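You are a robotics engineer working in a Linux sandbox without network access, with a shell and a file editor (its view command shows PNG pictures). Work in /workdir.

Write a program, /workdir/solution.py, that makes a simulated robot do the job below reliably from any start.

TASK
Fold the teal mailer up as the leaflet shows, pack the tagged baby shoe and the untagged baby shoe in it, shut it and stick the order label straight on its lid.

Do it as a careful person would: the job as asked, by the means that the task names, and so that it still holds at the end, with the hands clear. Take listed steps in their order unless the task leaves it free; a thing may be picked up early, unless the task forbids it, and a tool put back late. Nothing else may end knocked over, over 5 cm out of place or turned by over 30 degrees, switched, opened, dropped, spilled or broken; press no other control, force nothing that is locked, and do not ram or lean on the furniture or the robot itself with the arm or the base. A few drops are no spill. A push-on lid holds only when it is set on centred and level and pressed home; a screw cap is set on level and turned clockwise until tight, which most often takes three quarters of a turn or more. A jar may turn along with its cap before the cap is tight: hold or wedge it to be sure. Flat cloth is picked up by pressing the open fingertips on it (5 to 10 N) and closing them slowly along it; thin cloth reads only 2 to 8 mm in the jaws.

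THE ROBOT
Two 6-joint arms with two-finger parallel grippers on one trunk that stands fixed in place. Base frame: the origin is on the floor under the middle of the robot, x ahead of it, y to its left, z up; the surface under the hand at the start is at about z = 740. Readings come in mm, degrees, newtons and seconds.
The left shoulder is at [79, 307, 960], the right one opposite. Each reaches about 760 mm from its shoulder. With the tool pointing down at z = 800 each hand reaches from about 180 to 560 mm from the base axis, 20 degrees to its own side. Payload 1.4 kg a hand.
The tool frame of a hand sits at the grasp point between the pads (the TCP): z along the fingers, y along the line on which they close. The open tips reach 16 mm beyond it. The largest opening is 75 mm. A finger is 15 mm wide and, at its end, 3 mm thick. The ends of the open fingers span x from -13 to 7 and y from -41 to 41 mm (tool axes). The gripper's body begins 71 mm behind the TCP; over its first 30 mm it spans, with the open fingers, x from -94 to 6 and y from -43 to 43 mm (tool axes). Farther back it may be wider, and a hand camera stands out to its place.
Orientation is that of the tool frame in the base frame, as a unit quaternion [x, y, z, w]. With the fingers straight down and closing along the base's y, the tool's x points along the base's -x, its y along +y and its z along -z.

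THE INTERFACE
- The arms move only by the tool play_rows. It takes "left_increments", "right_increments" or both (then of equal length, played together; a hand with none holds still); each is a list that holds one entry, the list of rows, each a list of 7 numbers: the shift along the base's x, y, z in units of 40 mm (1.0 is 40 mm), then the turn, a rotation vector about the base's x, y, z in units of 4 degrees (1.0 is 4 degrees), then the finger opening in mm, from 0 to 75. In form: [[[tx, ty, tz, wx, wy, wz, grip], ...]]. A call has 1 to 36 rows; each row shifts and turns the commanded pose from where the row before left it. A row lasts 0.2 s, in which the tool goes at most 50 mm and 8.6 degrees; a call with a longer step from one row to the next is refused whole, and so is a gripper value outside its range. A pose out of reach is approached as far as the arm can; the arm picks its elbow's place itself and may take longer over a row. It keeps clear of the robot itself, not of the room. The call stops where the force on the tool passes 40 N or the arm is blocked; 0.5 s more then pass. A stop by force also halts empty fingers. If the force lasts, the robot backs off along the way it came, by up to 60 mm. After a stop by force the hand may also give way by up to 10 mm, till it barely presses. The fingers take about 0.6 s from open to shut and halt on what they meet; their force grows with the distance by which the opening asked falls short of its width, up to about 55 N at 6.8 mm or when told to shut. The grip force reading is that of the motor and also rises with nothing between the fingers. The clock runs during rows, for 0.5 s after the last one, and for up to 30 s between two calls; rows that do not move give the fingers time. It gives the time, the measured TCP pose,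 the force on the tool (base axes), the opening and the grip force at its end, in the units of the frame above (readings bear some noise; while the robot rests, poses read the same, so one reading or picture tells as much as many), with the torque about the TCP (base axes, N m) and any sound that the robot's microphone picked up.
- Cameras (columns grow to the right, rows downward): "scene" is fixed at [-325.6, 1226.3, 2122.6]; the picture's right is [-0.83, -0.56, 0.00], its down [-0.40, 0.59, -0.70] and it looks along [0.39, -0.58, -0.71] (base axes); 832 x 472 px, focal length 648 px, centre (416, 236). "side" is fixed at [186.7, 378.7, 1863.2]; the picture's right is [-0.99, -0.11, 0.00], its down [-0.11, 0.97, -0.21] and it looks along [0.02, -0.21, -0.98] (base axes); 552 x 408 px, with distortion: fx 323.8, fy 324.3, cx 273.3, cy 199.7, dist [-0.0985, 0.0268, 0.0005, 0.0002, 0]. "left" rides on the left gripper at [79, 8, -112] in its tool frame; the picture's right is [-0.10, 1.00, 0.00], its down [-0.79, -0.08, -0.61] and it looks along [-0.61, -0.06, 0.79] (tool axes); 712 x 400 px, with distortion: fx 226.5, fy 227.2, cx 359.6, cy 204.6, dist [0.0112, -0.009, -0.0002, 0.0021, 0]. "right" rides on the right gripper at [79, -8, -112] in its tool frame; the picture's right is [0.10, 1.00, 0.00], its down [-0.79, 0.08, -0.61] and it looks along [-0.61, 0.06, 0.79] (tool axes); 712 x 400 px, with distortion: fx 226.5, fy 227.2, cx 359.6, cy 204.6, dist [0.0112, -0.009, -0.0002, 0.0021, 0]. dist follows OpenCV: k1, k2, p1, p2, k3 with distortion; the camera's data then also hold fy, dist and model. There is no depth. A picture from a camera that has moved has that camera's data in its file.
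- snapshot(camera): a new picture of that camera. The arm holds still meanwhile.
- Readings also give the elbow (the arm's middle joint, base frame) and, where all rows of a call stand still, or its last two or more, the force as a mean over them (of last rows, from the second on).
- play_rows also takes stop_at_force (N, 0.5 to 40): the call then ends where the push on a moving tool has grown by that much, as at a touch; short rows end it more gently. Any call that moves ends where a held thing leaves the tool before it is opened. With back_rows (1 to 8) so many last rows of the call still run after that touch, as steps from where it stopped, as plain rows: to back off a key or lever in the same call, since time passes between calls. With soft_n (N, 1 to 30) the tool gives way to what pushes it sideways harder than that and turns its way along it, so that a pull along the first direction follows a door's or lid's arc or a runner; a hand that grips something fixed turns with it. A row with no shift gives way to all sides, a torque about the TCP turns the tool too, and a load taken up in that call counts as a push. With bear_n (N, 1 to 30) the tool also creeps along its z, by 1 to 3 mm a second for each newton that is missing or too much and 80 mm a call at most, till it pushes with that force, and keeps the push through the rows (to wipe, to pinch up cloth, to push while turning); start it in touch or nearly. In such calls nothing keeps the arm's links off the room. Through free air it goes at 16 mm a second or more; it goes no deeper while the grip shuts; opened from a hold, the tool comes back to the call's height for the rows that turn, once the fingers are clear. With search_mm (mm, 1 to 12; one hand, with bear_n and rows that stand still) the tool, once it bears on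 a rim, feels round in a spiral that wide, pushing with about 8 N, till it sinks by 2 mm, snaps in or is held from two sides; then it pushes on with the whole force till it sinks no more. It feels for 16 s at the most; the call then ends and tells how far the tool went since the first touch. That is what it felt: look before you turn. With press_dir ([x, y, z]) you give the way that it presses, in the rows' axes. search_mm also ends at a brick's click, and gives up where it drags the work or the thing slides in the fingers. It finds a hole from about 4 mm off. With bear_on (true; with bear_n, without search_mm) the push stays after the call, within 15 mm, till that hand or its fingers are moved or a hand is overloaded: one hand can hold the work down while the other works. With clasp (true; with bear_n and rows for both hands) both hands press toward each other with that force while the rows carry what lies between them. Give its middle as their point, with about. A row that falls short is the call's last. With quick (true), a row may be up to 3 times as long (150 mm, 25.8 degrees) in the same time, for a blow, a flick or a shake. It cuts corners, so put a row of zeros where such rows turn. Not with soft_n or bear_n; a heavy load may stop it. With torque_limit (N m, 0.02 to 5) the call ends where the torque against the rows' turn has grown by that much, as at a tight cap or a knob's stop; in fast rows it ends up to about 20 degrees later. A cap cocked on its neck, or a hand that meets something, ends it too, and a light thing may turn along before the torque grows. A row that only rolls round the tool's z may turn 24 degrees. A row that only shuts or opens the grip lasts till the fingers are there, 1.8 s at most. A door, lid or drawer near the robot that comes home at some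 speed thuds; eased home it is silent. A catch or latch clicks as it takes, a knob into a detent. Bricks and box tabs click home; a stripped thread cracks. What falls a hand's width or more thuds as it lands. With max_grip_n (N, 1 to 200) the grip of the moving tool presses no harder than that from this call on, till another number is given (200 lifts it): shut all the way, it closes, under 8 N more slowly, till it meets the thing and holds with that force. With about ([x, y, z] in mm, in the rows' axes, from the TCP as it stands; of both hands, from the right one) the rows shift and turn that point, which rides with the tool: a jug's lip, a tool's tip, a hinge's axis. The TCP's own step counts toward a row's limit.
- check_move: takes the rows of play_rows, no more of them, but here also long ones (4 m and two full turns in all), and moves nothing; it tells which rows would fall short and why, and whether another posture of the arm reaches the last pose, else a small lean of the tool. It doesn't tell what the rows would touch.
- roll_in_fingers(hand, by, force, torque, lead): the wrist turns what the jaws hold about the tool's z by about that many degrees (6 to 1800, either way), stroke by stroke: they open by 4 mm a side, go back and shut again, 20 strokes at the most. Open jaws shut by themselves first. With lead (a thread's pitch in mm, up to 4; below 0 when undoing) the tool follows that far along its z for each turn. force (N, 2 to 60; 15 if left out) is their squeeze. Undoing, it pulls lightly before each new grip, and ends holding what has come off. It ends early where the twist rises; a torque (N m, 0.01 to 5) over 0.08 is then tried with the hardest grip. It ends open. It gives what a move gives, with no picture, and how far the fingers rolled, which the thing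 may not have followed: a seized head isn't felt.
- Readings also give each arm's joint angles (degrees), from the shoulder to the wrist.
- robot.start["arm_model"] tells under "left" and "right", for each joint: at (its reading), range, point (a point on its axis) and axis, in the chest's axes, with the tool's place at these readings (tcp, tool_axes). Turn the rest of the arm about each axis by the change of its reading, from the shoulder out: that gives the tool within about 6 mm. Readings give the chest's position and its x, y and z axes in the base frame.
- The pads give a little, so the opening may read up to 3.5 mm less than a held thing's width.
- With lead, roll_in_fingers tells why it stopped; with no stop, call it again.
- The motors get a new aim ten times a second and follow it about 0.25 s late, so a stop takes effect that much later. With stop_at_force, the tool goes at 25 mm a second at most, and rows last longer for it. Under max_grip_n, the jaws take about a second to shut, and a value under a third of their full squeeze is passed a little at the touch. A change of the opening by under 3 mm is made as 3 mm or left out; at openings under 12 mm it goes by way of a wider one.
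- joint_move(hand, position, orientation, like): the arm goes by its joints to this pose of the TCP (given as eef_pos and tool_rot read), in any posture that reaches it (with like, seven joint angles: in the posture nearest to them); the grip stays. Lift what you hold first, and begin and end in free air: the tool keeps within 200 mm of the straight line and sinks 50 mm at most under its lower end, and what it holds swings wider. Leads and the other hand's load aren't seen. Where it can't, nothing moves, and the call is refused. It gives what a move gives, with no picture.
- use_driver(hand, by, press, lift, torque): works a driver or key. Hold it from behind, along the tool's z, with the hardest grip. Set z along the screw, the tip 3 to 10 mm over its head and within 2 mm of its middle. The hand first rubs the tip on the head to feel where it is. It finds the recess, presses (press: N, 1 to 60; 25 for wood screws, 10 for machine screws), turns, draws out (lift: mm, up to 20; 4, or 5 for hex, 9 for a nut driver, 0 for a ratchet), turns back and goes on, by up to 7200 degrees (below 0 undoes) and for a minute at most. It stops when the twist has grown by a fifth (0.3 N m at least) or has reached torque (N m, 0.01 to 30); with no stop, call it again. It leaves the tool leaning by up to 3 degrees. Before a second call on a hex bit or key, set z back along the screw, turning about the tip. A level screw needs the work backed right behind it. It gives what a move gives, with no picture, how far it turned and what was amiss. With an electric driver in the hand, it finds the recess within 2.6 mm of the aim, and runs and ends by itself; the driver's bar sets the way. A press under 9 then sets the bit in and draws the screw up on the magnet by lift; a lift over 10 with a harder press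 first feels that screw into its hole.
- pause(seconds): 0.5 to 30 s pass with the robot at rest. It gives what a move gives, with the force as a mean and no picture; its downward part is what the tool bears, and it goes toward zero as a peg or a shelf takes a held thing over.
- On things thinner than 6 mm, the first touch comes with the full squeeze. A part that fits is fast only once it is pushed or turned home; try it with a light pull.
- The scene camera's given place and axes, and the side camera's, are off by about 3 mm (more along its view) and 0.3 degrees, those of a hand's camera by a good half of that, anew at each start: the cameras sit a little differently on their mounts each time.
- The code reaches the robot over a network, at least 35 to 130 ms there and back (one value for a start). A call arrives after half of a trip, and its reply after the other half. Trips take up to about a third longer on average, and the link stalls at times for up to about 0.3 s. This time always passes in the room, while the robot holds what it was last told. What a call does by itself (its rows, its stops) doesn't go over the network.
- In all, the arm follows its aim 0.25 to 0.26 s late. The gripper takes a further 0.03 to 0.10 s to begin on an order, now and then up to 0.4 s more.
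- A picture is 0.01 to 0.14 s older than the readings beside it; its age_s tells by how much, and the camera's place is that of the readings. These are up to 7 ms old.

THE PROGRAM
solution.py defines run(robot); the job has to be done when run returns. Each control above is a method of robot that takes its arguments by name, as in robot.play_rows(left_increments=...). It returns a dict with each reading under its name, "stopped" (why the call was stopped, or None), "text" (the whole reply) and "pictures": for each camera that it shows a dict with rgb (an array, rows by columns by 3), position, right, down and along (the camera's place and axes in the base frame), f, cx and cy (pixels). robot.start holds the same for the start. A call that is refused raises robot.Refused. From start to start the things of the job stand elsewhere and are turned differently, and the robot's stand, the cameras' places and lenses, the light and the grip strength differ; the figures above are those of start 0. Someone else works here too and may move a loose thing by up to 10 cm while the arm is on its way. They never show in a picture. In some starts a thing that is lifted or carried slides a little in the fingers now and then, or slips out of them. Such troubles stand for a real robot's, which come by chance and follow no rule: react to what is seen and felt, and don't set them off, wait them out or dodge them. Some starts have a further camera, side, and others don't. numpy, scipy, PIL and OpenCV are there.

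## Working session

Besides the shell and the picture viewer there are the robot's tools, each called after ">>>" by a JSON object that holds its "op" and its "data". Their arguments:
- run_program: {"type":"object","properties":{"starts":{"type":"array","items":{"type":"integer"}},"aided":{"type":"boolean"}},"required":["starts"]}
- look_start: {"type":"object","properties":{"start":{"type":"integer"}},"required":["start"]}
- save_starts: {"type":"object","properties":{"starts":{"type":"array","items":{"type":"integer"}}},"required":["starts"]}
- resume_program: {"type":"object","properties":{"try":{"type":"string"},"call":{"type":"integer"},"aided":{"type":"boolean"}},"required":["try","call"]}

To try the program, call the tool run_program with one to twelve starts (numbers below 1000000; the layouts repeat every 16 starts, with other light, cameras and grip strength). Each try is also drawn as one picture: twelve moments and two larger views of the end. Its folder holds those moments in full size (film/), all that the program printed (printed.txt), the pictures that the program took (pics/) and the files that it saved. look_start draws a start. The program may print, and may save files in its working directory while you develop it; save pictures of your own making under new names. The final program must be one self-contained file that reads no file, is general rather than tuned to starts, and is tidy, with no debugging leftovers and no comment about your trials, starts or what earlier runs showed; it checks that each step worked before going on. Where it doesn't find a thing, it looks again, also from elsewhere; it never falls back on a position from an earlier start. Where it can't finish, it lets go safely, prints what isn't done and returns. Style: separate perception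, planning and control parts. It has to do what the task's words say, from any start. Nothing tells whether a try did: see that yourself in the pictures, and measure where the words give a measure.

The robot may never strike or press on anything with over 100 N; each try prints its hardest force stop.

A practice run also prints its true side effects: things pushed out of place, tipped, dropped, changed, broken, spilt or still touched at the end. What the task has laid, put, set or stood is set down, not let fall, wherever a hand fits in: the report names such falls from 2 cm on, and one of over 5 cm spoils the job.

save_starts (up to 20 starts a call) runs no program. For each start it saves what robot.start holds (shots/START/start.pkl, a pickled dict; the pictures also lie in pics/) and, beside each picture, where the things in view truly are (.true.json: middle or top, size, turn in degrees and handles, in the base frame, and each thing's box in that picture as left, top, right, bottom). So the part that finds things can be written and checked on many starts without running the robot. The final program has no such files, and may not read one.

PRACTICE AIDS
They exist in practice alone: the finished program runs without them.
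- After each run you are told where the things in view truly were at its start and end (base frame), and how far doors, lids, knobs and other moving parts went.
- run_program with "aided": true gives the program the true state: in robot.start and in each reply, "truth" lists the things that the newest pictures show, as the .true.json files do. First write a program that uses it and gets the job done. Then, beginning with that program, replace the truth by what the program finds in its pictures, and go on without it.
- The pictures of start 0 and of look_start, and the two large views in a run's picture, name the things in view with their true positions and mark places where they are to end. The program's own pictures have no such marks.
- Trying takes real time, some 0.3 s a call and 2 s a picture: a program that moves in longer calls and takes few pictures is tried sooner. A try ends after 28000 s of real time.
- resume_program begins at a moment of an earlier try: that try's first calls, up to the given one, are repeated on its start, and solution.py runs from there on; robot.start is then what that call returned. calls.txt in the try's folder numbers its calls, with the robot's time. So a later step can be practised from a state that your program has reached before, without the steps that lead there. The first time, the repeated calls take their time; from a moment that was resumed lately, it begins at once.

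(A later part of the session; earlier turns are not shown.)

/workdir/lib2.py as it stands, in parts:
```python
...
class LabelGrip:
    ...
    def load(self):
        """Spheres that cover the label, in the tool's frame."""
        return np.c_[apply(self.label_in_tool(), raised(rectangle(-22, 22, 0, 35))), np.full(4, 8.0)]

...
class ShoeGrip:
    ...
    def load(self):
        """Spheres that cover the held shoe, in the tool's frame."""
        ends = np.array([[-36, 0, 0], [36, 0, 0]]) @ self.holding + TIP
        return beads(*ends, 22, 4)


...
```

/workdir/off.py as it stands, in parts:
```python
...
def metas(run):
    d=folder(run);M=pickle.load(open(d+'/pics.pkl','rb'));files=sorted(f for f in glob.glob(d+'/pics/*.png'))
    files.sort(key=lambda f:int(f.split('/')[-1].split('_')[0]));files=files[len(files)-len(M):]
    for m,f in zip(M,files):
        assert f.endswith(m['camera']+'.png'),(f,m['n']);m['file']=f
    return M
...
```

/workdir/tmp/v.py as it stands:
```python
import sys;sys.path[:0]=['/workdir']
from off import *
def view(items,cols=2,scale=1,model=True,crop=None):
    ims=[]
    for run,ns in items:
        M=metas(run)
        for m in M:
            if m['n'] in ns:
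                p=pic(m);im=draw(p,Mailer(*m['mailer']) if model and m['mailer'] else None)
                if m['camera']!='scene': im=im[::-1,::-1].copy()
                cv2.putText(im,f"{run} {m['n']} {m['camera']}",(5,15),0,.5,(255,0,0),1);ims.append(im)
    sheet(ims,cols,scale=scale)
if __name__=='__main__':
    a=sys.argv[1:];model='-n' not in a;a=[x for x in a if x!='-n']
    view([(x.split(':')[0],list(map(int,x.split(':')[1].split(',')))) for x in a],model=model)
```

View /workdir/runs/083_start17/film.png

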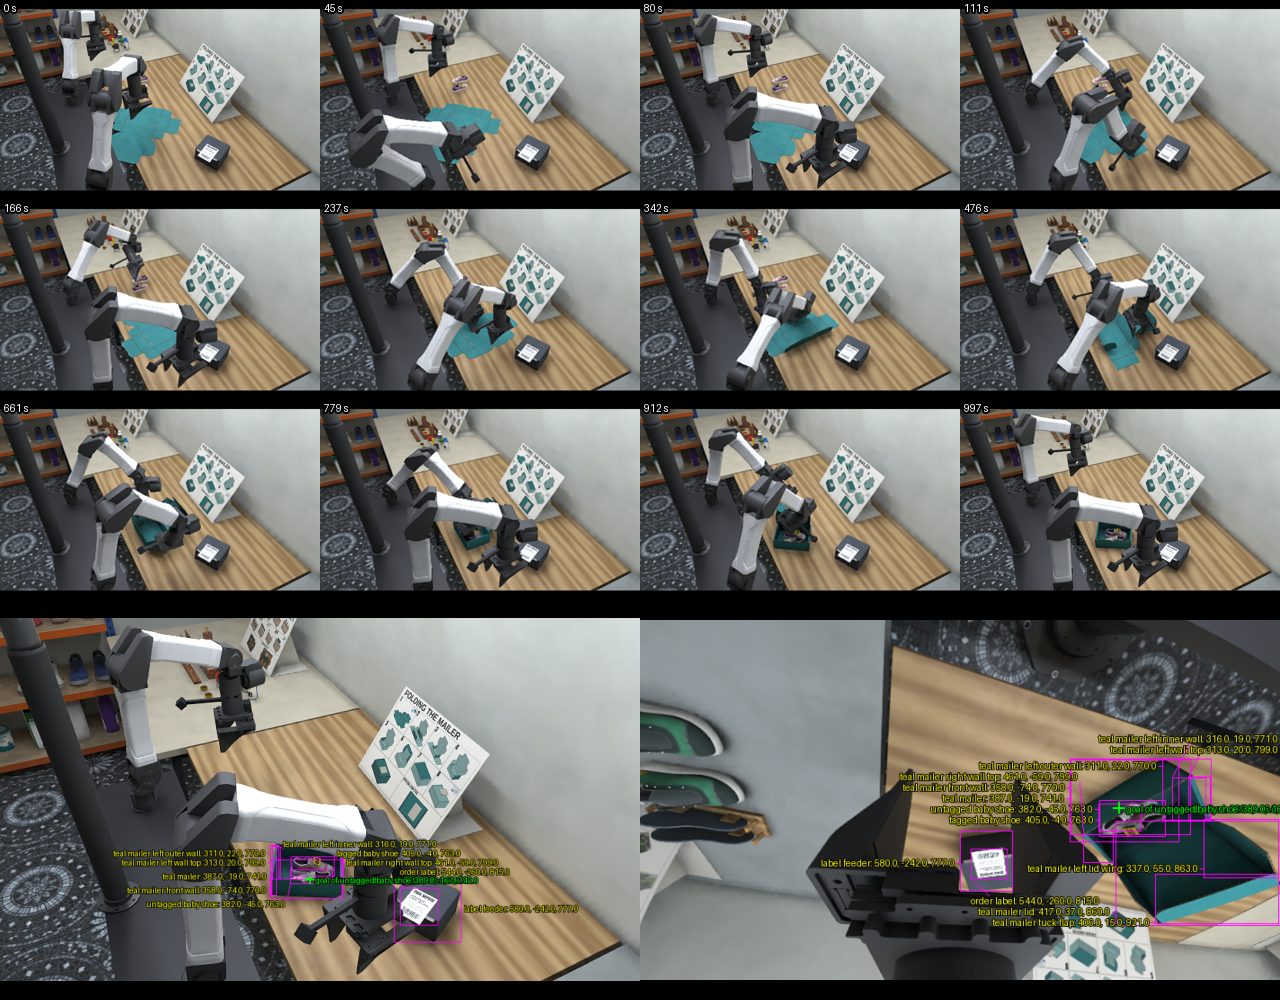

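```bash
cd /workdir && python3 - <<'E'
s=open('off.py').read()
s=s.replace("files=files[len(files)-len(M):]","files=files[:-1] if files[-1].endswith('scene.png') and M[-1]['camera']!='scene' else files;files=files[len(files)-len(M):]")
open('off.py','w').write(s)
E
python3 tmp/v.py 083_start17:376,384,388,393 -n; sed -n 1,200p src/d_routes.py
```

```text
# =============================================================================
# Planning: where to work, and how to get there
# =============================================================================

STAND = [(np.eye(4), (-400, -440, 850), (155, 440, 895)), (np.eye(4), (-400, -150, 0), (70, 150, 890))]
TABLE = (np.eye(4), (0, -2000, 500), (2000, 2000, TABLE_Z))
FACING_AWAY = -90.0


def shortfall(value, wanted):
    """Penalty for a value that falls short."""
    return np.maximum(0.0, wanted - value) ** 2 / 10


def nearer_hand(frame):
    return "left" if frame[1, 3] > 0 else "right"


def spheres_at(hand, way):
    return arm_spheres(hand, inverse(hand, way.tool), way.opening)


def free_room(spheres, obstacles):
    return min(obstacles.clearance(spheres[BELOW_ELBOW]), own_gap(spheres))


def strain(model, way, obstacles):
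    """Penalty of a waypoint for a stretched arm, joints near their limits and a hand near the table or obstacles."""
    q = model.joints(way.tool)
    margin, spheres = joint_margin(q), model.spheres(q, way.opening)
    body = spheres[PALM.start:HAND.stop]
    return (shortfall(margin, 14) + 100 * (margin < 1) + shortfall(q[2], 56) / 2.5
            + shortfall(free_room(spheres, obstacles), 25) + 3 * shortfall((body[:, 2] - body[:, 3]).min() - TABLE_Z, 10))


def spread_out(points, count):
    """Numbers of so many points, picked to lie far from each other."""
    distances = np.linalg.norm(points - points.mean(0), axis=1)
    picked = []
    for _ in range(min(count, len(points))):
        picked.append(int(distances.argmax()))
        distances = np.linalg.norm(points[:, None] - points[picked], axis=2).min(1)
    return picked


def rest_way(hand):
    """Where a hand waits, out of the other's way and looking down on its side of the table."""
    return Way(place(spin(Z * -SIDE[hand] * 10) @ DOWN, TIP, (290, SIDE[hand] * 380, TABLE_Z + 195)), 75)


def outward_way(hand, x=400.0, y=230.0):
    """A hand's camera looks out over its own side of the table."""
    return Way(place(spin(Z * SIDE[hand] * 60) @ DOWN, TIP, (x, SIDE[hand] * y, TABLE_Z + 180)), 75)


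def viewpoints():
    """Hands and places from which to look for a thing that is missing."""
    for hand in HANDS:
        yield hand, outward_way(hand)
        yield hand, Bench(hand).way(attitude(10, 15, 40), TIP, (80, 0, 190), 75).on(planar(400, 0, FACING_AWAY))
        yield hand, outward_way(hand, 470, 380)
        yield hand, outward_way(hand, 280, 380)
        yield hand, rest_way(hand)


def plan_travel(model, start, goal, obstacles, other_arm, load):
    """Steps (joint angles, opening) from one waypoint to another, and the least gap to the other arm."""
    def rise(way, height):
        lift = max(0.0, TABLE_Z + height - apply(way.tool, TIP)[2])
        steps = np.linspace(0, lift, int(np.ceil(lift / 22)) + 1)
        return [(model.reach(way.lifted(step).tool), way.opening) for step in steps]

    def swing(a, b):
        count = int(max(np.abs(a - b).max() / 4, gap(forward(model.hand, a), forward(model.hand, b))[0] / 22)) + 1
        return [(q, goal.opening) for q in np.linspace(a, b, count + 1)[1:]]

    def gaps(q, opening):
        arm = model.spheres(q, opening)
        spheres = np.vstack([arm[BELOW_ELBOW], carried(model.tool_at(q), load)]) if len(load) else arm[BELOW_ELBOW]
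        return obstacles.clearance(spheres), own_gap(arm), clearance(spheres, other_arm)

    best = (np.inf,)
    rest = model.joints(rest_way(model.hand).tool)
    for by_rest, height in itertools.product((False, True), (0, 60, 100, 140, 180, 220)):
        up, down = rise(start, height), rise(goal, height)[::-1]
        stops = [up[-1][0]] + [rest] * by_rest + [down[0][0]]
        across = [step for a, b in zip(stops, stops[1:]) for step in swing(a, b)]
        hurry = 2.0 * (len(up) + len(down)) + len(across)
        if hurry < best[0]:
            found = np.array([gaps(*step) for step in up[1:] + across + down[1:]])
            cost = hurry + shortfall(found.min(1), 30).sum()
            if cost < best[0]:
                best = (cost, up + up[-1:] + across[1::2] + down[:1] + down, found[:, 2].min())
    return best[1:]


def calibration_ways(model, picture, blank, obstacles, heights, count, posture):
    """Places, far apart in joint space, from which a hand's camera sees much of the blank."""
    outline = apply(blank, outline_samples(BLANK_OUTLINE, 30.0)[0])
    middle = planar(*apply(blank, 60 * Y)[:2], FACING_AWAY)
    ways, joints, seen = [], [], []
    for inward, ahead, yaw, *target in itertools.product((0, 25, 48), (-6, 10, 25), (-25, 15, 55, 95),
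                                                         (-40, 70, 180, 290), (-90, 0, 70), heights):
        way = Bench(model.hand).way(attitude(inward, ahead, yaw), TIP, target, 75).on(middle)
        q = inverse(model.hand, way.tool)
        if joint_margin(q) > 10 and q[1] > -28 and free_room(arm_spheres(model.hand, q, 75), obstacles) > 35:
            ways.append(way)
            joints.append(q)
            seen.append(picture.shows(picture.project(outline, way.tool @ model.mount)).mean())
    good = np.flatnonzero(np.array(seen) >= min(0.6, np.percentile(seen, 75)))
    left = list(good[spread_out(np.array(joints)[good] * (1.5, 1.5, 1, 1, 1, 0.6), count)])
    ordered = []
    while left:
        left.sort(key=lambda index: -np.abs(joints[index] - posture).max())
        posture = joints[left[-1]]
        ordered.append(ways[left.pop()])
    return ordered


def rim_of(mailer):
    """Points all over the mailer's rims, in its own frame."""
    frames = mailer.moved_to(np.eye(4)).frames()[RIM_PANEL[::5]]
    return np.einsum("nij,nj->ni", frames[:, :3, :3], RIM_POINTS[::5]) + frames[:, :3, 3]


class Stance:
    """The best place for the mailer, near a given heading, for the hands to make some moves at it."""

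    def __init__(self, moves, mailer, yaw, room, models):
        self.yaw, self.room, self.models = yaw, room, models
        self.obstacles, self.rim = Blocks(room.fixtures() + STAND), rim_of(mailer)
        self.least_support = -20 if mailer.folds["back"] < 30 else 10
        self.edges = [move.edge for move in moves if isinstance(move, Flap)]
        ways = [pair for move in moves for pair in move.ways()]
        features = [np.r_[1e4 * SIDE[hand], way.tool[:3, 3], 150 * way.tool[:3, :3].ravel()] for hand, way in ways]
        self.ways = [ways[index] for index in spread_out(np.array(features), 48)]
        self.frame = self.search()
        self.least = self.cost(self.frame)

    def cost(self, frame, bound=np.inf):
        room = self.obstacles.distance(apply(frame, self.rim)).min()
        off_brink = np.array([abs(self.room.support(apply(frame, edge)) - 3) for edge in self.edges])
        cost = (wrap(heading(frame) - self.yaw) ** 2 / 40 + 3 * shortfall(room, 18) + shortfall(room, 40) / 4
                + (6 * shortfall(off_brink, 17) + shortfall(off_brink, 36) / 5).sum()
                + shortfall(min(map(self.room.support, apply(frame, PANEL_CORNERS[0]))), self.least_support))
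        for hand, way in self.ways:
            if cost < bound:
                cost += strain(self.models[hand], way.on(frame), self.obstacles)
        return cost

    def search(self):
        best = (np.inf, None)

        def consider(x, y, yaw):
            pull = np.hypot(x - 380, y) / 60
            return min(best, (pull + self.cost(planar(x, y, yaw), best[0] - pull), (x, y, yaw)))

        for aside, y, x in itertools.product((0, -22, 22), sorted(range(-160, 241, 40), key=abs), range(300, 501, 40)):
            best = consider(x, y, self.yaw + aside)
        for step in (20, 20, 10, 10, 5):
            for move in np.vstack([np.eye(3), -np.eye(3)]) * (step, step, step / 3):
                best = consider(*(best[1] + move))
        return planar(*best[1])

    def room_needed(self):
        """Spheres that cover the hands at their work."""
        return np.vstack([spheres_at(hand, way.on(self.frame))[HAND] for hand, way in self.ways])


def plan_stances(moves, *setting):
    """For each move's name its stance: one for all if there is room for that, else several."""
    stance = Stance(moves, *setting)
    if stance.least < 30 or len(moves) == 1:
        return {move.name: stance for move in moves}
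    return plan_stances(moves[:len(moves) // 2], *setting) | plan_stances(moves[len(moves) // 2:], *setting)


def along(frames, spacing):
    """Frames on a route, with a turn of one degree counted as two millimetres."""
    return [blend(a, b, t) for a, b in zip(frames, frames[1:])
            for t in np.linspace(0, 1, int(np.dot(gap(a, b), (1, 2)) / spacing) + 2)[1:]]


def plan_route(mailer, goal, room):
    """Frames through which the mailer slides to a goal, clear of the fixtures and of the table's edge."""
    obstacles, rim = Blocks(room.fixtures() + STAND), rim_of(mailer)

    def cost(route):
        return 3 * len(route) + sum(1.2 + shortfall(obstacles.distance(apply(frame, rim)).min(), 35) / 2
                                    + shortfall(room.support(apply(frame, 20 * Y)), 70) / 2
                                    for frame in along(route, 25))

    direct = [mailer.frame, goal]
    middle = blend(*direct, 0.5)[:3, 3]
    return min([direct] + [[mailer.frame, pose(blend(*direct, t)[:3, :3], middle + (x, y, 0)), goal]
                           for x, y, t in itertools.product((-70, 0, 70), range(-140, 141, 70), (0, 0.5, 1))], key=cost)
```

View /workdir/tmp/o.png

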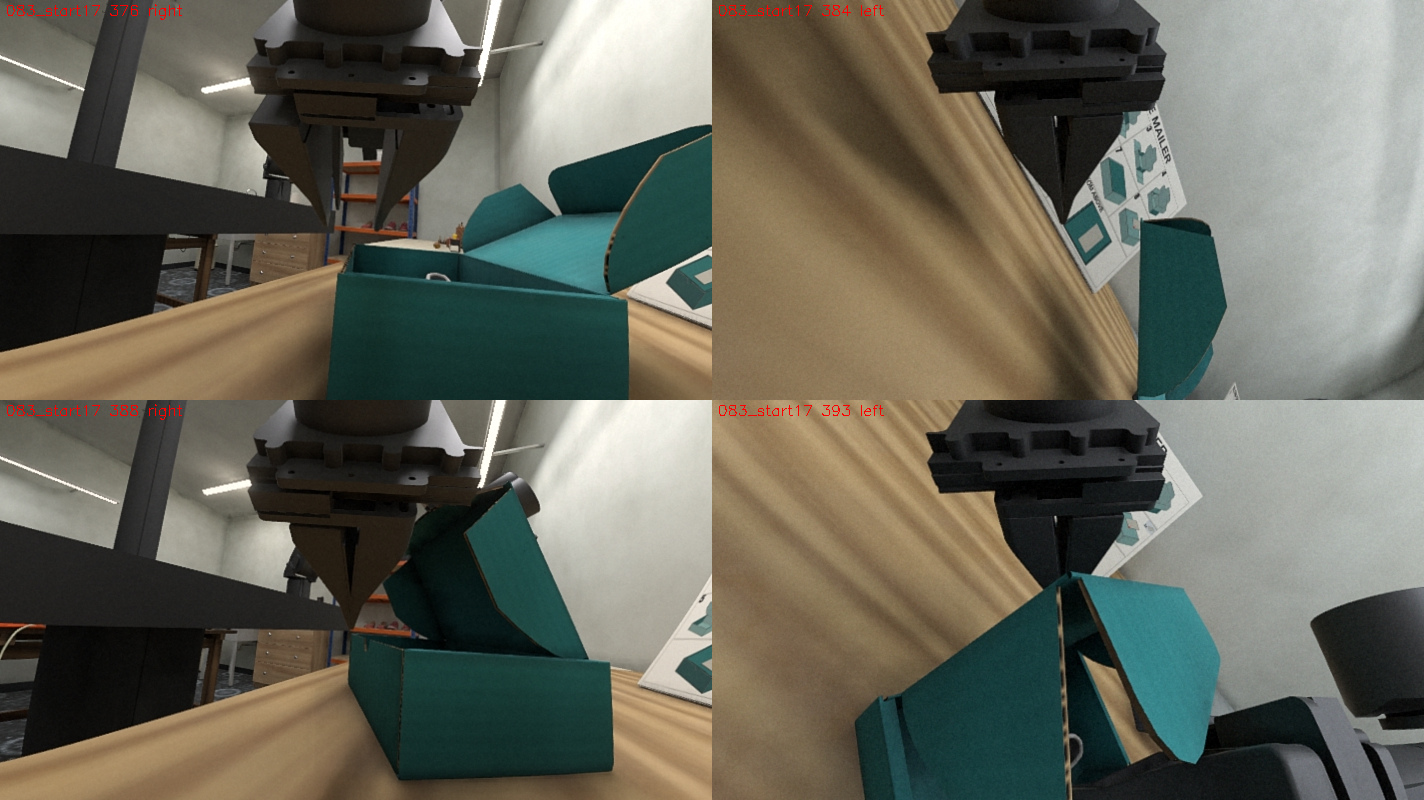

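```bash
cd /workdir && for s in 17 21; do grep -o -E "look [0-9]+ |[LR]w=[0-9/]+|^STEP [0-9]+|T=[0-9/]+" runs/083_start$s/log.txt | tr '\n' ' ' | sed 's/look [0-9]*  \(look\)/\1/g; s/look [0-9]*  \(look\)/\1/g' | cut -c1-1500; echo; done; sed -n '/STEP 19/,$p' runs/083_start26/log.txt | cut -c1-220; tail -12 runs/083_start24/log.txt | cut -c1-200
```

```text
STEP 0 STEP 1 STEP 2 STEP 3 STEP 4 look 61  look 76  look 84  STEP 5 STEP 6 look 141  look 144  STEP 7 look 148  Rw=0/0 look 156  Rw=14/13 look 159  Rw=90/90 STEP 8 look 161  Lw=2/0 look 166  Lw=4/1 look 171  Lw=5/1 look 176  Lw=14/12 look 179  Lw=86/88 STEP 9 look 186  T=11/10 look 189  T=90/89 STEP 10 look 205  STEP 11 STEP 12 look 215  STEP 13 look 229  STEP 14 look 238  STEP 15 look 252  STEP 16 look 261  STEP 17 look 279  STEP 18 look 297  STEP 19 look 314  STEP 20 look 327  STEP 21 look 343  STEP 22 look 360  STEP 23 STEP 24 look 374  STEP 25 look 393  look 417  look 426  Rw=92/84 look 442  Rw=91/84 look 451  Rw=91/84 look 460  Rw=91/84 T=90 Lw=85 Rw=84 

STEP 0 STEP 1 STEP 2 STEP 3 STEP 4 look 62  look 69  STEP 5 STEP 6 look 124  STEP 7 look 128  Lw=2/0 look 136  Lw=14/13 look 139  Lw=93/91 STEP 8 look 146  Rw=14/15 look 149  Rw=89/88 STEP 9 look 156  T=8/7 look 159  T=89/89 STEP 10 look 175  STEP 11 STEP 12 look 194  STEP 13 look 208  STEP 14 look 217  STEP 15 look 231  STEP 16 look 240  STEP 17 look 257  look 263  STEP 18 look 281  STEP 19 look 298  STEP 20 look 311  STEP 21 look 327  STEP 22 look 341  STEP 23 STEP 24 look 358  STEP 25 look 382  look 394  Rw=84 Lw=85 T=88 

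STEP 19 call 322 t=658 cpu=50 lock the right side
  look 325 r (340,149,-91) mv 1/1 err(-1,0,-1) tilt 0 F=56/56 [n370 ov0.93]  0.6s
  pinch the front wall 1.1
  look 330 l (341,151,-91) mv 3/0 err(-1,2,0) tilt 0 B=48 [n450 ov0.81]  0.7s
  look 338 r (341,153,-91) mv 2/0 err(-3,1,0) tilt 0 Lbe=88/94 Ro=54 [n387 ov0.95]  0.5s
  ! 344 None ['heard: click, click'] [1.8, 0.2, 9.0] [0.4, 1.2, -1.3] lock_side:2494
  ! 346 None ["right hand out of reach, approached as far as the arm can: row 7 (row 7: the arm would meet the robot's body; short by 14.0 mm and 2.0 degrees)"] [1.5, 0.5, 7.8] [0.4, 1.9, 13.5] lock_side:2496
>> Trouble trying to lock the right side: a move was cut short (out of reach).
  look 355 r (323,120,-90) mv 38/1 err(-0,-1,0) tilt 0 F=93/91 Lo=55/49 Ro=54/90 Rt=3/89 Ri=-2/91 [n268 ov0.97]  0.8s
>> Trouble trying to lock the right side: the mailer was not where it had been.
  look 360 l (323,119,-90) mv 1/0 err(0,-0,-0) tilt 0 F=92/91 Lo=55/49 Ro=54/90 Rt=3/89 Ri=-2/91 [n237 ov0.95]  0.4s
  pinch the front wall 1.1
  look 367 l (343,150,-91) mv 2/1 err(-1,1,-1) tilt 0 Lo=55/49 Ro=54/90 Rt=3/89 Ri=-2/91 [n240 ov0.95]  0.4s
  look 370 r (344,147,-91) mv 2/0 err(1,1,-1) tilt 0 F=91/91 Ro=54/90 Rt=3/89 Ri=-2/91 [n327 ov0.92]  0.5s
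  pinch the front wall 1.1
  look 375 l (343,148,-91) mv 1/0 err(1,1,-1) tilt 0 B=90 Ro=54/90 Rt=3/89 Ri=-2/91 [n344 ov0.76]  0.6s
  look 383 r (344,150,-90) mv 2/1 err(-1,2,-0) tilt 0 Ro=52 Rt=3/89 [n398 ov0.95]  0.5s
  look 397 r (340,153,-89) mv 5/1 err(-1,0,-0) tilt 0 Lfe=88/94 Ro=52 Rt=42/89 Ri=98/92 [n397 ov0.95]  1.0s
>> Trouble trying to lock the right side: the tabs did not click into their slots.
GAVE UP
TRUE tagged b(-342,94,-91)z21 untagged(-345,-67,-93)z21 order la(319,101,-28)z75 Ro=90 Rt=89 Rfe=90 Ri=92 Rbe=90 F=91 Li=0 Lt=2 Lo=49 Lfe=89 B=91 Lbe=89 Lw=84 lid=-62 Rw=84 T=87
END call 402 t=836 cpu=59
    seen = [view.match_edges(model(x), span) for view in self.views]
            ~~~~~~~~~~~~~~~~^^^^^^^^^^^^^^^^
  File "/workdir/lib2.py", line 947, in match_edges
    inner = sample(self.picture.silhouette(mailer.polygons()), (pixels + 3.5 * across)[None])[0] > 0
            ~~~~~~^^^^^^^^^^^^^^^^^^^^^^^^^^^^^^^^^^^^^^^^^^^^^^^^^^^^^^^^^^^^^^^^^^^^^^^^^^^
  File "/workdir/lib2.py", line 570, in sample
    return cv2.remap(image, pixels[..., 0], pixels[..., 1], cv2.INTER_LINEAR, borderMode=cv2.BORDER_REPLICATE)
           ~~~~~~~~~^^^^^^^^^^^^^^^^^^^^^^^^^^^^^^^^^^^^^^^^^^^^^^^^^^^^^^^^^^^^^^^^^^^^^^^^^^^^^^^^^^^^^^^^^^
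cv2.error: OpenCV(4.12.0) /io/opencv/modules/imgproc/src/imgwarp.cpp:1703: error: (-215:Assertion failed) !_map1.empty() in function 'remap'


END call 418 t=865 cpu=59
```

```bash
cd /workdir && sed -n '140,/^class Lid/p' src/d_recipes.py
```

```text
    def ways(self):
        return self.holder.ways() + by(self.hand, [self.hover, self.landing(False)[0], *self.lifting(self.length)[::3]])


class FoldedFlap(Flap):
    """One finger of the open jaws then folds the flap far over, so that it springs back to about upright."""

    def __init__(self, *flap, last, press, rest, leans=(10, 30), peek=0.0):
        super().__init__(*flap)
        self.last, self.press, self.rest, self.leans, self.peek = last, press, rest, leans, peek

    def sweep(self, radius, angle, radial=0.0, across=0.0, progress=0.0, above=0.0, opening=40.0):
        return self.way(self.finger(opening / 2, above), opening, np.interp(progress, (0, 1), self.leans),
                        radius, angle, radial, across)

    def behind(self, angle):
        """The finger beside the raised edge, which is to meet it a little above the tip."""
        above = min(12.0, self.length * sind(angle) - 2)
        return self.sweep(self.length, angle, above=above).on(shift(*(-12 * self.inward))), above

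    def sweeping(self, start):
        """From behind the raised flap over to its last angle."""
        above, radius = self.behind(start)[1], self.length - 13
        ways = [self.sweep(self.length, angle, np.interp(angle, (25, 55, 85), (self.grip - 1.3, 2, 0)),
                           crease_moment(angle, self.stiffness) / self.length, (angle - start) / 130,
                           np.interp(angle, (start, 85), (above, 12)))
                for angle in np.linspace(start, 85, 6)]
        stages = [(angle, 0) for angle in np.linspace(100, self.last, 4)] + [(self.last, self.press)]
        return ways + [self.sweep(radius, angle, 0, crease_moment(angle, self.stiffness) / radius + extra,
                                  (angle - start) / 130, opening=np.interp(angle, (100, 140), (40, 22)))
                       for angle, extra in stages]

    def returning(self):
        radius = self.length - 13
        clear = self.sweep(radius + 8, 70, progress=0.3)
        return [self.sweep(radius, self.last - 10, progress=1, opening=22),
                self.sweep(radius + 4, 120, progress=0.6, opening=34), clear, clear.lifted(35),
                clear.lifted(70).on(shift(*self.peek * self.inward))]

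    def ways(self):
        return super().ways() + by(self.hand, self.sweeping(20)[::2] + self.returning()[-1:])


def first_folds(lid_side):
    """Front wall, far wing, near wing and tuck flap of a blank whose lid points to that side."""
    lid, front = Bench(lid_side, lid_side), Bench(OTHER[lid_side], lid_side)
    on_base, on_lid = Press(lid, attitude(40), (30, -30), 17), Press(front, attitude(45), (-155, -10), 14)
    wings = [FoldedFlap(f"{side} wing", lid, on_lid, (195, sign * WING_X), (0, sign), WING_END - WING_X, 2.0,
                        attitude(20, 0, 90), leans=(9, 9), last=175, press=6, rest=90)
             for side, sign in ((OTHER[lid_side], 1), (lid_side, -1))]
    return [FoldedFlap("front", front, on_base, (WALL_Y, -30), (1, 0), WALL_H, 3.0, last=152, press=2.5, rest=73,
                       peek=50),
            *wings,
            FoldedFlap("tuck", lid, on_lid, (TUCK_Y, -10), (1, 0), TUCK_END - TUCK_Y, 3.0, last=172, press=2, rest=89)]


class BackWall:
    """The hand pinches the near wing and steers the lid so that it folds the back wall."""

    OVER = ((8, -8), (20, -20), (35, -35), (50, -48), (70, -62), (90, -75), (110, -88), (125, -100), (140, -112),
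            (150, -121), (154, -124), (154, -124))
    BACK = ((130, -108, 0.65), (105, -85, 0.35), (82, -64, 0))
    RESULT = {"back": 58, "lid": -62}

    def __init__(self, lid_side):
        self.hand, self.bench = lid_side, Bench(lid_side, lid_side)
        self.holder = Press(Bench(OTHER[lid_side], lid_side), attitude(22), (20, -10), 15)

    def way(self, wall, lid, share=1.0, opening=0.0):
        target = (WALL_Y, -77, CARD / 2) + WALL_H * ray(wall) + 92 * ray(wall + lid) + 33 * ray(wall + lid + 90)
        force = share * (crease_moment(wall, 3) + crease_moment(-lid, 3) + 20) / WALL_H
        return self.bench.way(attitude(36 - wall - lid, 0, 90), np.zeros(3), target, opening, force * ray(wall + 90))

    def folding(self, start):
        return [self.way(wall, lid) for wall, lid in self.OVER if wall > start]

    def returning(self):
        return [self.way(*stage) for stage in self.BACK]

    def ways(self):
        return self.holder.ways() + by(self.hand, self.folding(0)[::2] + self.returning())


class Ear:
    """The hand pinches an ear from above and twists it inward."""

    def __init__(self, hand, wall):
        self.hand, self.bench, self.wall, self.name = hand, Bench(hand), wall, f"{hand} {wall} ear"
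        self.holder = Press(Bench(OTHER[hand]), attitude(25), (175, -20), 14)
        self.sign, self.radius, self.height, self.tilt, self.first, self.lean = {
            "front": (-1, 34, 44, 0, 20, 12), "back": (1, 48, 46, 10, 0, 8)}[wall]

    def way(self, angle, opening=0.0, aside=0.0):
        up, along = ear_axes(self.sign, self.lean, angle)
        target = (EAR_X, self.sign * (WALL_Y + aside), CARD / 2) + self.height * up + self.radius * along
        rotation = facing(-up * cosd(self.tilt) - along * sind(self.tilt), along * self.sign)
        return self.bench.way(rotation, np.zeros(3), target, opening)

    def astride(self, wall_angle, ear_angle):
        """The open jaws about the ear as it stands."""
        angle = max(self.first, ear_angle)
        aside = 40 * (cosd(wall_angle) - sind(self.lean)) + self.radius * sind(angle - ear_angle + 2)
        return self.way(angle, 50, 0.6 * aside), self.way(angle)

    def twisting(self, start):
        return [self.way(angle) for angle in (*np.linspace(max(self.first, start), 158, 8)[1:], 158, 158)]

    def returning(self):
        return [self.way(angle) for angle in (132, 106, 81)]

    def ways(self):
        return self.holder.ways() + by(self.hand, [self.astride(70, -5)[0].lifted(30), *self.twisting(0)[::2]])


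def ear_axes(sign, lean, angle):
    """Directions of an ear's crease and of the ear itself, on a wall that leans outward."""
    inward = np.array([0, -sign * cosd(lean), sind(lean)])
    return ray(90 - lean, sign * Y), X * cosd(angle) + inward * sind(angle)


def on_inner_wall(outer, rolled, radius, y):
    """A point of the inner wall, for the outer wall's angle and that of each of the two creases above it."""
    return ((SIDE_X, y, CARD / 2) + (TOP_X - SIDE_X) * ray(outer) + (INNER_X - TOP_X) * ray(outer + rolled)
            + radius * ray(outer + 2 * rolled))


def side_shape(mailer, hand):
    """The outer wall's angle and the mean of the two creases above it."""
    return mailer.folds[f"{hand} outer"], (mailer.folds[f"{hand} top"] + mailer.folds[f"{hand} inner"]) / 2


class OuterWall(Flap):
    """The side panel is taken up by its edge, pinched, and pulled far over once, so that it stays steep."""

    TOP, MOST_LEAN, ENOUGH, Y_AT = 42.0, 26.0, 6.0, -8.0

    def __init__(self, hand):
        holder = {"right": Press(Bench("left"), attitude(30, 0, 90), (25, -5), 16),
                  "left": Press(Bench("right"), attitude(15), (25, -30), 16)}[hand]
        super().__init__(f"{hand} outer", Bench(hand), holder, (146.2, self.Y_AT), (1, 0), INNER_END - 146.2, 1.2)
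        self.doubtful = {self.name: (-3, 75), f"{hand} inner": (-6, 45)}
        self.prised = {self.name: 3, f"{hand} top": 4, f"{hand} inner": 4}
        self.result = {f"{hand} outer": 56, f"{hand} top": 3, f"{hand} inner": -2}
        self.viewpoint = self.bench.way(attitude(20), TIP, (165, -75, 135), 30)

    def slope(self, mailer):
        return np.dot(side_shape(mailer, self.hand), (1, 2))

    def hinge_at(self, slope):
        """The outer wall takes a share of the slope and lifts the creases above it."""
        return (SIDE_X, self.Y_AT, 0) + (self.hinge[0] - SIDE_X) * ray(0.3 * max(slope, 0))

    def astride(self, target, opening, lean=10.0, push=(0, 0, 0)):
        return self.bench.way(attitude(lean), (0, -opening / 2, 0), target, opening, push)

    def rim(self, outer, rolled):
        """The inner wall's edge, or as near to it as the pads get."""
        return np.maximum(on_inner_wall(outer, rolled, 57, self.Y_AT), (-np.inf, -np.inf, 18))

    def reaching(self, *shape):
        return [self.astride(self.rim(*shape) + offset, 45) for offset in ((13, 0, 30), (11, 0, 0))]

    def gathering(self, outer, rolled):
        """One finger pushes the edge up and the jaws shut on it."""
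        stages = ((2, 12, 45, 10, 0.2), (6, 20, 45, 10, 0.4), (14, 27, 32, 6, 0.6), (25, 31, 16, 3, 0.6))
        ways = [self.astride(self.rim(outer, rolled), 45, 10, -X)]
        for low, more, opening, lean, force in stages:
            slope, low = low + 2 * more, max(low, outer)
            if slope > outer + 2 * rolled:
                ways.append(self.astride(self.rim(low, (slope - low) / 2), opening, lean,
                                         force * ray(slope + 90) - ray(slope) * lean / 10))
        return ways + [self.pinch(max(outer, 25), (87 - max(outer, 25)) / 2)]

    def pinch(self, outer, rolled, share=1.0):
        return self.bench.way(attitude(90 - outer - 2 * rolled), np.zeros(3),
                              on_inner_wall(outer, rolled, 57, self.Y_AT), 0,
                              share * crease_moment(outer, 2) / WALL_H * ray(outer + 90))

    def raising(self, outer):
        stages = ((40, 23), (55, 15), (70, 7), (88, -3, 1.2), (104, -12, 1.5), *[(118, -19, 1.8)] * 3, (90, -8, 0.6),
                  (60, 1, 0))
        return [self.pinch(*stage) for stage in stages if stage[0] > min(outer, 59)]

    def ways(self):
        return super().ways() + by(self.hand, self.reaching(0, 0) + self.raising(0)[::2] + [self.viewpoint])


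class Uprights:
    """One hand holds the front wall upright; the other draws the back wall up by its ear, then bears on both ears."""

    FINGER = (0, -39, 16)

    def __init__(self, hand):
        self.hand, self.helper = hand, OTHER[hand]

    def pinch(self, height=28.0, opening=0.0, force=0.0, wall=90.0):
        target = (45, -WALL_Y - 32 * cosd(wall), height)
        return Bench(self.hand).way(attitude(30, 0, 90), TIP, target, opening, -force * Z)

    def on_ear(self, lean, push=(0, 0, 0), inward=0.0, ahead=-2.0):
        up, along = ear_axes(1, lean, 82)
        target = (EAR_X - inward, WALL_Y, CARD / 2) + 55.2 * up + 23 * along
        return Bench(self.helper).way(attitude(18, ahead, 90), self.FINGER, target, 75, push)

    def drawing(self, lean):
        return [self.on_ear(lean).lifted(3), self.on_ear(lean, -Z), self.on_ear(lean - 1, (-0.4, -0.5, -2.5), 1),
                self.on_ear(lean - 5, (-1, -1, -3.5), 4), self.on_ear(12, (-1, -0.8, -4), 4)]

    def bearing(self, tool):
        """The rest of the way, with a sideways push that corrects the finger's drift so far."""
        aside = -1 + np.clip(0.2 * (83.5 - Bench(self.helper).locate(tool, self.FINGER)[0]), -1.5, 1.5)
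        last = self.on_ear(-1, (aside, 0, -9), 4, 0)
        return [self.on_ear(6, (aside, -0.6, -4), 4), self.on_ear(0, (aside, -0.3, -5), 4, 0),
                Way(last.tool, 75, last.push)]

    def ways(self):
        return by(self.hand, [self.pinch()]) + by(self.helper, [self.on_ear(30), self.on_ear(0)])


class InnerWall:
    """One finger pushes the side upright, both roll the inner wall down, clamp it and push its tabs home."""

    Y_AT = -20.0

    def __init__(self, hand, first):
        self.name, self.hand, self.bench = f"{hand} inner", hand, Bench(hand)
        self.uprights = Uprights(hand) if first else None
        self.holder = None if first else Press(Bench(OTHER[hand]), attitude(20, 12), (26, -25), 14)
        self.result = {f"{hand} outer": 90, f"{hand} top": 88, f"{hand} inner": 92, "front": 90, "back": 91,
                       f"{hand} front ear": 90, f"{hand} back ear": 90}
        self.hover = self.inner_finger((195, -75, 130), 28, 0)

    def inner_finger(self, target, lean, opening, push=(0, 0, 0)):
        return self.bench.way(attitude(lean), (0, opening / 2 + 3, 16), target, opening, push)

    def outer_finger(self, height, lean, opening, down=0.0, inward=1.0):
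        return self.bench.way(attitude(lean, np.interp(lean, (0, 20), (12, 0))), (0, -max(opening, 6) / 2, 16),
                              (86.8, self.Y_AT, height), opening, (-inward, 0, -down))

    def behind(self, outer, rolled, lean, opening=0.0, force=0.0, off=0.0):
        """One finger on the back of the inner wall, or so far off it."""
        slope = outer + 2 * rolled
        return self.inner_finger(on_inner_wall(outer, rolled, 39, self.Y_AT) + off * ray(slope - 90),
                                 max(lean, 95 - slope), opening, force * ray(slope + 90))

    def reaching(self, outer, rolled):
        near = self.behind(outer, rolled, 38, off=22)
        return [Way(near.tool @ shift(z=-45), 0), near]

    def raising(self, outer, rolled):
        stages = ((33, 12, 38, 5, 0), (45, 17, 44, 20, 0.3), (58, 19, 50, 38, 0.5), (70, 20, 55, 48, 0.7),
                  (80, 21, 55, 48, 1), (90, 21, 55, 48, 1.2))
        return [self.behind(outer, rolled, 38)] + [self.behind(stage[0], max(rolled, stage[1]), *stage[2:])
                                                   for stage in stages if stage[0] > min(outer, 75)]

    def rolling(self):
        return [self.outer_finger(*stage) for stage in ((50, 38, 48, 1, 1.2), (49, 18, 44, 2, 1.2),
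                                                        (42, 4, 39, 2.5, 1.2), (28, 0, 31, 2.5, 1.2), (15, 0, 22, 2))]

    def clamp(self, down=0.0):
        return self.outer_finger(14, 0, 0, down)

    def astride(self, height, opening):
        return self.bench.way(attitude(0, 12), TIP, (EAR_X, self.Y_AT - max(0, height - 13) / 12, height), opening)

    def ways(self):
        ways = by(self.hand, self.reaching(54, 0) + self.raising(54, 0)[::2] + self.rolling()[::2])
        return ways + (self.uprights or self.holder).ways()


EARS = [Ear(hand, wall) for hand in ("right", "left") for wall in ("front", "back")]
OUTER_WALLS = [OuterWall("right"), OuterWall("left")]
INNER_WALLS = [InnerWall("right", first=True), InnerWall("left", first=False)]

BOX_HEIGHT = 61.0
LABEL_PLACE = shift(*LABEL_ON_LID, BOX_HEIGHT)


class Lid:
```

```bash
cd /workdir && python3 - <<'E'
import pickle,lib2
P=pickle.load(open('runs/083_start17/pics.pkl','rb'))
last=None
for p in P:
    t={x['name'][12:]:x['now'] for x in p['truth'] or [] if 'now' in x}
    r=tuple(t.get(k) for k in('left lid wing','right lid wing','tuck flap','lid'))
    if r!=last and None not in r: print(p['n'],p['step'][:18],r);last=r
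print([x for x in P[-1]['truth'] if 'shoe' in x['name'] or x['name']=='teal mailer'])
E
sed -n '/^class MailerView/,/^def find_blank/p' src/c_perception.py | head -220; cat ed.py
```

```text
17 calibrate the arms (0.0, 0.0, -0.0, -0.0)
87 calibrate the arms (0.2, -0.0, 0.6, -0.0)
148 fold the first lid (0.2, 0.0, 0.5, -0.0)
151 fold the first lid (0.2, 0.1, 0.5, 0.0)
156 fold the first lid (0.2, 12.8, 0.5, 0.1)
159 fold the first lid (0.2, 90.5, 0.5, 0.1)
166 fold the second li (0.6, 90.5, 0.5, 0.1)
171 fold the second li (1.2, 90.4, 0.5, 0.1)
176 fold the second li (11.5, 90.3, 0.5, 0.1)
179 fold the second li (88.1, 90.3, 0.5, 0.1)
186 fold the tuck flap (88.1, 90.3, 9.6, 0.1)
189 fold the tuck flap (88.1, 90.3, 89.1, 0.1)
349 pack the first sho (84.8, 83.8, 88.0, -63.7)
393 shut the lid (84.8, 83.7, 90.1, 1.3)
426 shut the lid (84.8, 83.7, 90.1, -2.0)
460 shut the lid (84.8, 83.7, 90.0, -1.3)
[{'name': 'teal mailer', 'centre': [387.0, -19.0, 741.0], 'size': [171.0, 124.0, 2.0], 'yaw': -28.0, 'tilt': 0, 'foot_top_z': [740.0, 742.0]}, {'name': 'tagged baby shoe', 'centre': [405.0, -4.0, 763.0], 'size': [111.0, 41.0, 41.0], 'yaw': 152.0, 'tilt': 0, 'foot_top_z': [742.0, 783.0]}, {'name': 'untagged baby shoe', 'centre': [382.0, -45.0, 763.0], 'size': [111.0, 41.0, 41.0], 'yaw': -26.0, 'tilt': 0, 'foot_top_z': [742.0, 783.0]}]
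class MailerView:
    """One picture, prepared for comparing it with models of the mailer."""

    SHRINK, DIRECTIONS, EDGE_WORTH = 3, 6, 5.0

    def __init__(self, picture):
        self.picture = picture
        colours = picture.colours()
        teal = is_teal(*colours).astype(np.float32)
        self.tealness = tealness(picture)
        self.shade = np.log(colours[0] + 8)
        self.area = self.shrunk(mailer_evidence(*colours) * ~picture.hidden) * self.SHRINK**2
        self.teal = float((teal * ~picture.hidden).sum())
        features = cv2.GaussianBlur(np.dstack([self.shade * 16, teal * 6]), (0, 0), 1.2)
        du, dv = (cv2.Sobel(features, cv2.CV_32F, *order, scale=1 / 8) for order in ((1, 0), (0, 1)))
        near_teal = cv2.dilate(teal, np.ones((5, 5), np.uint8))
        self.edges = []
        for angle in np.arange(self.DIRECTIONS) * 180 / self.DIRECTIONS:
            across, along = (np.abs(du * cosd(a) + dv * sind(a)).max(2) for a in (angle, angle + 90))
            strength = cv2.dilate(ramp(across - along, 0.1, 0.7) * near_teal, np.ones((5, 5), np.uint8))
            self.edges.append(cv2.blur(strength, (5, 5)))
        self.edges = np.array(self.edges)

    def shrunk(self, image):
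        rows, columns = (size // self.SHRINK for size in image.shape)
        return cv2.resize(image[:rows * self.SHRINK, :columns * self.SHRINK].astype(np.float32), (columns, rows),
                          interpolation=cv2.INTER_AREA)

    def rims(self, frames):
        """The rim points that should show as edges: number, place on the panel, pixel, normal and scale."""
        eye = self.picture.pose[:3, 3]
        rotations, origins = frames[RIM_PANEL, :3, :3], frames[RIM_PANEL, :3, 3]
        local = RIM_POINTS + CARD * Z * (((eye - origins) * rotations[:, :, 2]).sum(1) > 0)[:, None]
        points, normals, tangents = (np.einsum("nij,nj->ni", rotations, v)
                                     for v in (local, RIM_NORMALS, np.cross(Z, RIM_NORMALS)))
        points += origins
        pixels, across = edge_normals(self.picture, None, points, normals, tangents)
        neighbours = frames[np.minimum(RIM_NEIGHBOUR, len(frames) - 1), :3, 2]
        smooth = (RIM_NEIGHBOUR < len(frames)) & ((neighbours * rotations[:, :, 2]).sum(1) > cosd(25))
        shown = np.flatnonzero(~smooth & self.picture.shows(pixels))
        shown = shown[in_plain_sight(frames, eye, points[shown])]
        scale = np.linalg.norm(self.picture.project(points[shown] + tangents[shown]) - pixels[shown], axis=1)
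        return shown, local[shown], pixels[shown], across[shown], scale

    def covered(self, polygons):
        """Teal that a model covers, less what it covers wrongly, in pixels."""
        return self.area[self.picture.silhouette(polygons, self.SHRINK) > 0].sum()

    def edge_support(self, frames):
        _, _, pixels, across, scale = self.rims(frames)
        direction = np.round(np.arctan2(across[:, 1], across[:, 0]) / np.pi * self.DIRECTIONS).astype(int)
        u, v = pixels.round().astype(int).T
        return self.EDGE_WORTH * 6.0 * np.minimum(scale, 2.5) @ (self.edges[direction % self.DIRECTIONS, v, u] - 0.35)

    def match_edges(self, mailer, span):
        """Rim points that have an edge near them: panel, place on it, the edge's pixel and its normal."""
        shown, local, pixels, across, _ = self.rims(mailer.frames())
        inner = sample(self.picture.silhouette(mailer.polygons()), (pixels + 3.5 * across)[None])[0] > 0
        edges, found = find_edges(self.tealness, pixels, across, span)
        steps, stepped = find_steps(self.shade, pixels, across, span)
        edges = np.where(inner[:, None], steps, edges)
        found = np.where(inner, stepped, found) & self.picture.shows(edges)
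        return RIM_PANEL[shown[found]], local[found], edges[found], across[found]


class MailerTracker:
    """Fits the mailer's model to pictures: first by search, then by least squares on its edges."""

    def __init__(self, pictures):
        self.views = [MailerView(picture) for picture in pictures]
        self.teal = sum(view.teal for view in self.views) + 1.0

    def overlap(self, mailer):
        polygons = mailer.polygons()
        return sum(view.covered(polygons) for view in self.views) / self.teal

    def score(self, mailer):
        frames = mailer.frames()
        return self.overlap(mailer) + sum(view.edge_support(frames) for view in self.views) / self.teal

    def search_place(self, mailer, step, score):
        best = score(mailer)
        while step >= 2:
            moves = [m for s in (step, -step) for m in (shift(x=s), shift(y=s), turn(Z, s / 2.5))]
            trials = [mailer.moved_to(mailer.frame @ move) for move in moves]
            scores = [score(trial) for trial in trials]
            if max(scores) > best:
                best, mailer = max(scores), trials[int(np.argmax(scores))]
            else:
                step /= 2
        return mailer

    def search_fold(self, mailer, name, low, high, expected):
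        angles = np.r_[np.arange(low, high + 0.1, 3.0), expected]
        scores = [self.score(mailer.with_folds({name: angle})) - 4e-3 * min(1.0, abs(angle - expected) / 30)
                  for angle in angles]
        return mailer.with_folds({name: angles[np.argmax(scores)]})

    def refine(self, mailer, spreads):
        """Also gives how many rim points agree with the fit."""
        damping = 3.0 / np.array([4.0, 4.0, 2.0, *spreads.values()]) ** 2

        def model(x):
            folds = {name: mailer.folds[name] + change for name, change in zip(spreads, x[3:])}
            return Mailer(mailer.frame @ shift(*x[:2]) @ turn(Z, x[2]), mailer.folds | folds)

        def residuals(x):
            frames = model(x).frames()
            return np.concatenate([
                ((view.picture.project(np.einsum("nij,nj->ni", frames[panel, :3, :3], local) + frames[panel, :3, 3])
                  - edges) * across).sum(1) for view, (panel, local, edges, across) in zip(self.views, seen)])

        x = np.zeros(len(damping))
        for span in (8, 5, 4):
            seen = [view.match_edges(model(x), span) for view in self.views]
            x, errors = robust_steps(residuals, x, span / 4, damping, rounds=2)
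        return model(x), int((np.abs(errors) < 1.5).sum())

    def search(self, mailer, doubtful, expected):
        for _ in range(2):
            for name, (low, high) in doubtful.items():
                mailer = self.search_fold(mailer, name, low, high, expected[name])
            mailer = self.search_place(mailer, 4.0, self.score)
        return mailer

    def fit(self, mailer, doubtful):
        """The mailer as the pictures show it; doubtful gives the range of each fold that may be far off."""
        starts = [mailer, self.search_place(mailer, 8.0, self.overlap)]
        distance, angle = gap(starts[0].frame, starts[1].frame)
        found = [self.search(start, doubtful, mailer.folds) for start in starts[:1 + (distance + 2 * angle > 5)]]
        best = max(found, key=lambda trial: self.score(trial) - 3e-4 * gap(trial.frame, mailer.frame)[0])
        spreads = {name: 4.0 if name in doubtful else 1.5 for name, angle in best.folds.items()
                   if name in doubtful or abs(angle) > 3}
        return self.refine(best, spreads)

    def explains(self, mailer, agreeing):
        return agreeing >= 25 and self.overlap(mailer) > 0.7

    def find_again(self, mailer):
        """Looks for a mailer that has been moved."""
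        trials = [mailer.moved_to(shift(x, y) @ mailer.frame @ turn(Z, yaw))
                  for x, y, yaw in itertools.product(range(-120, 121, 40), range(-120, 121, 40), (-20, 0, 20))]
        trials.sort(key=self.overlap, reverse=True)
        return max((self.search_place(trial, 16.0, self.overlap) for trial in trials[:3]), key=self.score)
def sub(f,a,b):
    import glob
    p=glob.glob('/workdir/src/'+f+'*')[0];s=open(p).read();assert s.count(a)==1,(f,s.count(a),a);open(p,'w').write(s.replace(a,b))
def suball(f,a,b):
    import glob
    p=glob.glob('/workdir/src/'+f+'*')[0];s=open(p).read();assert s.count(a)>=1,(f,a);open(p,'w').write(s.replace(a,b))
def between(f,a,b,new):
    """replace from the start of a up to (not including) b"""
    import glob
    p=glob.glob('/workdir/src/'+f+'*')[0];s=open(p).read();assert s.count(a)==1,(f,s.count(a),a);i=s.index(a);j=s.index(b,i+1) if b else len(s);open(p,'w').write(s[:i]+new+s[j:])
```

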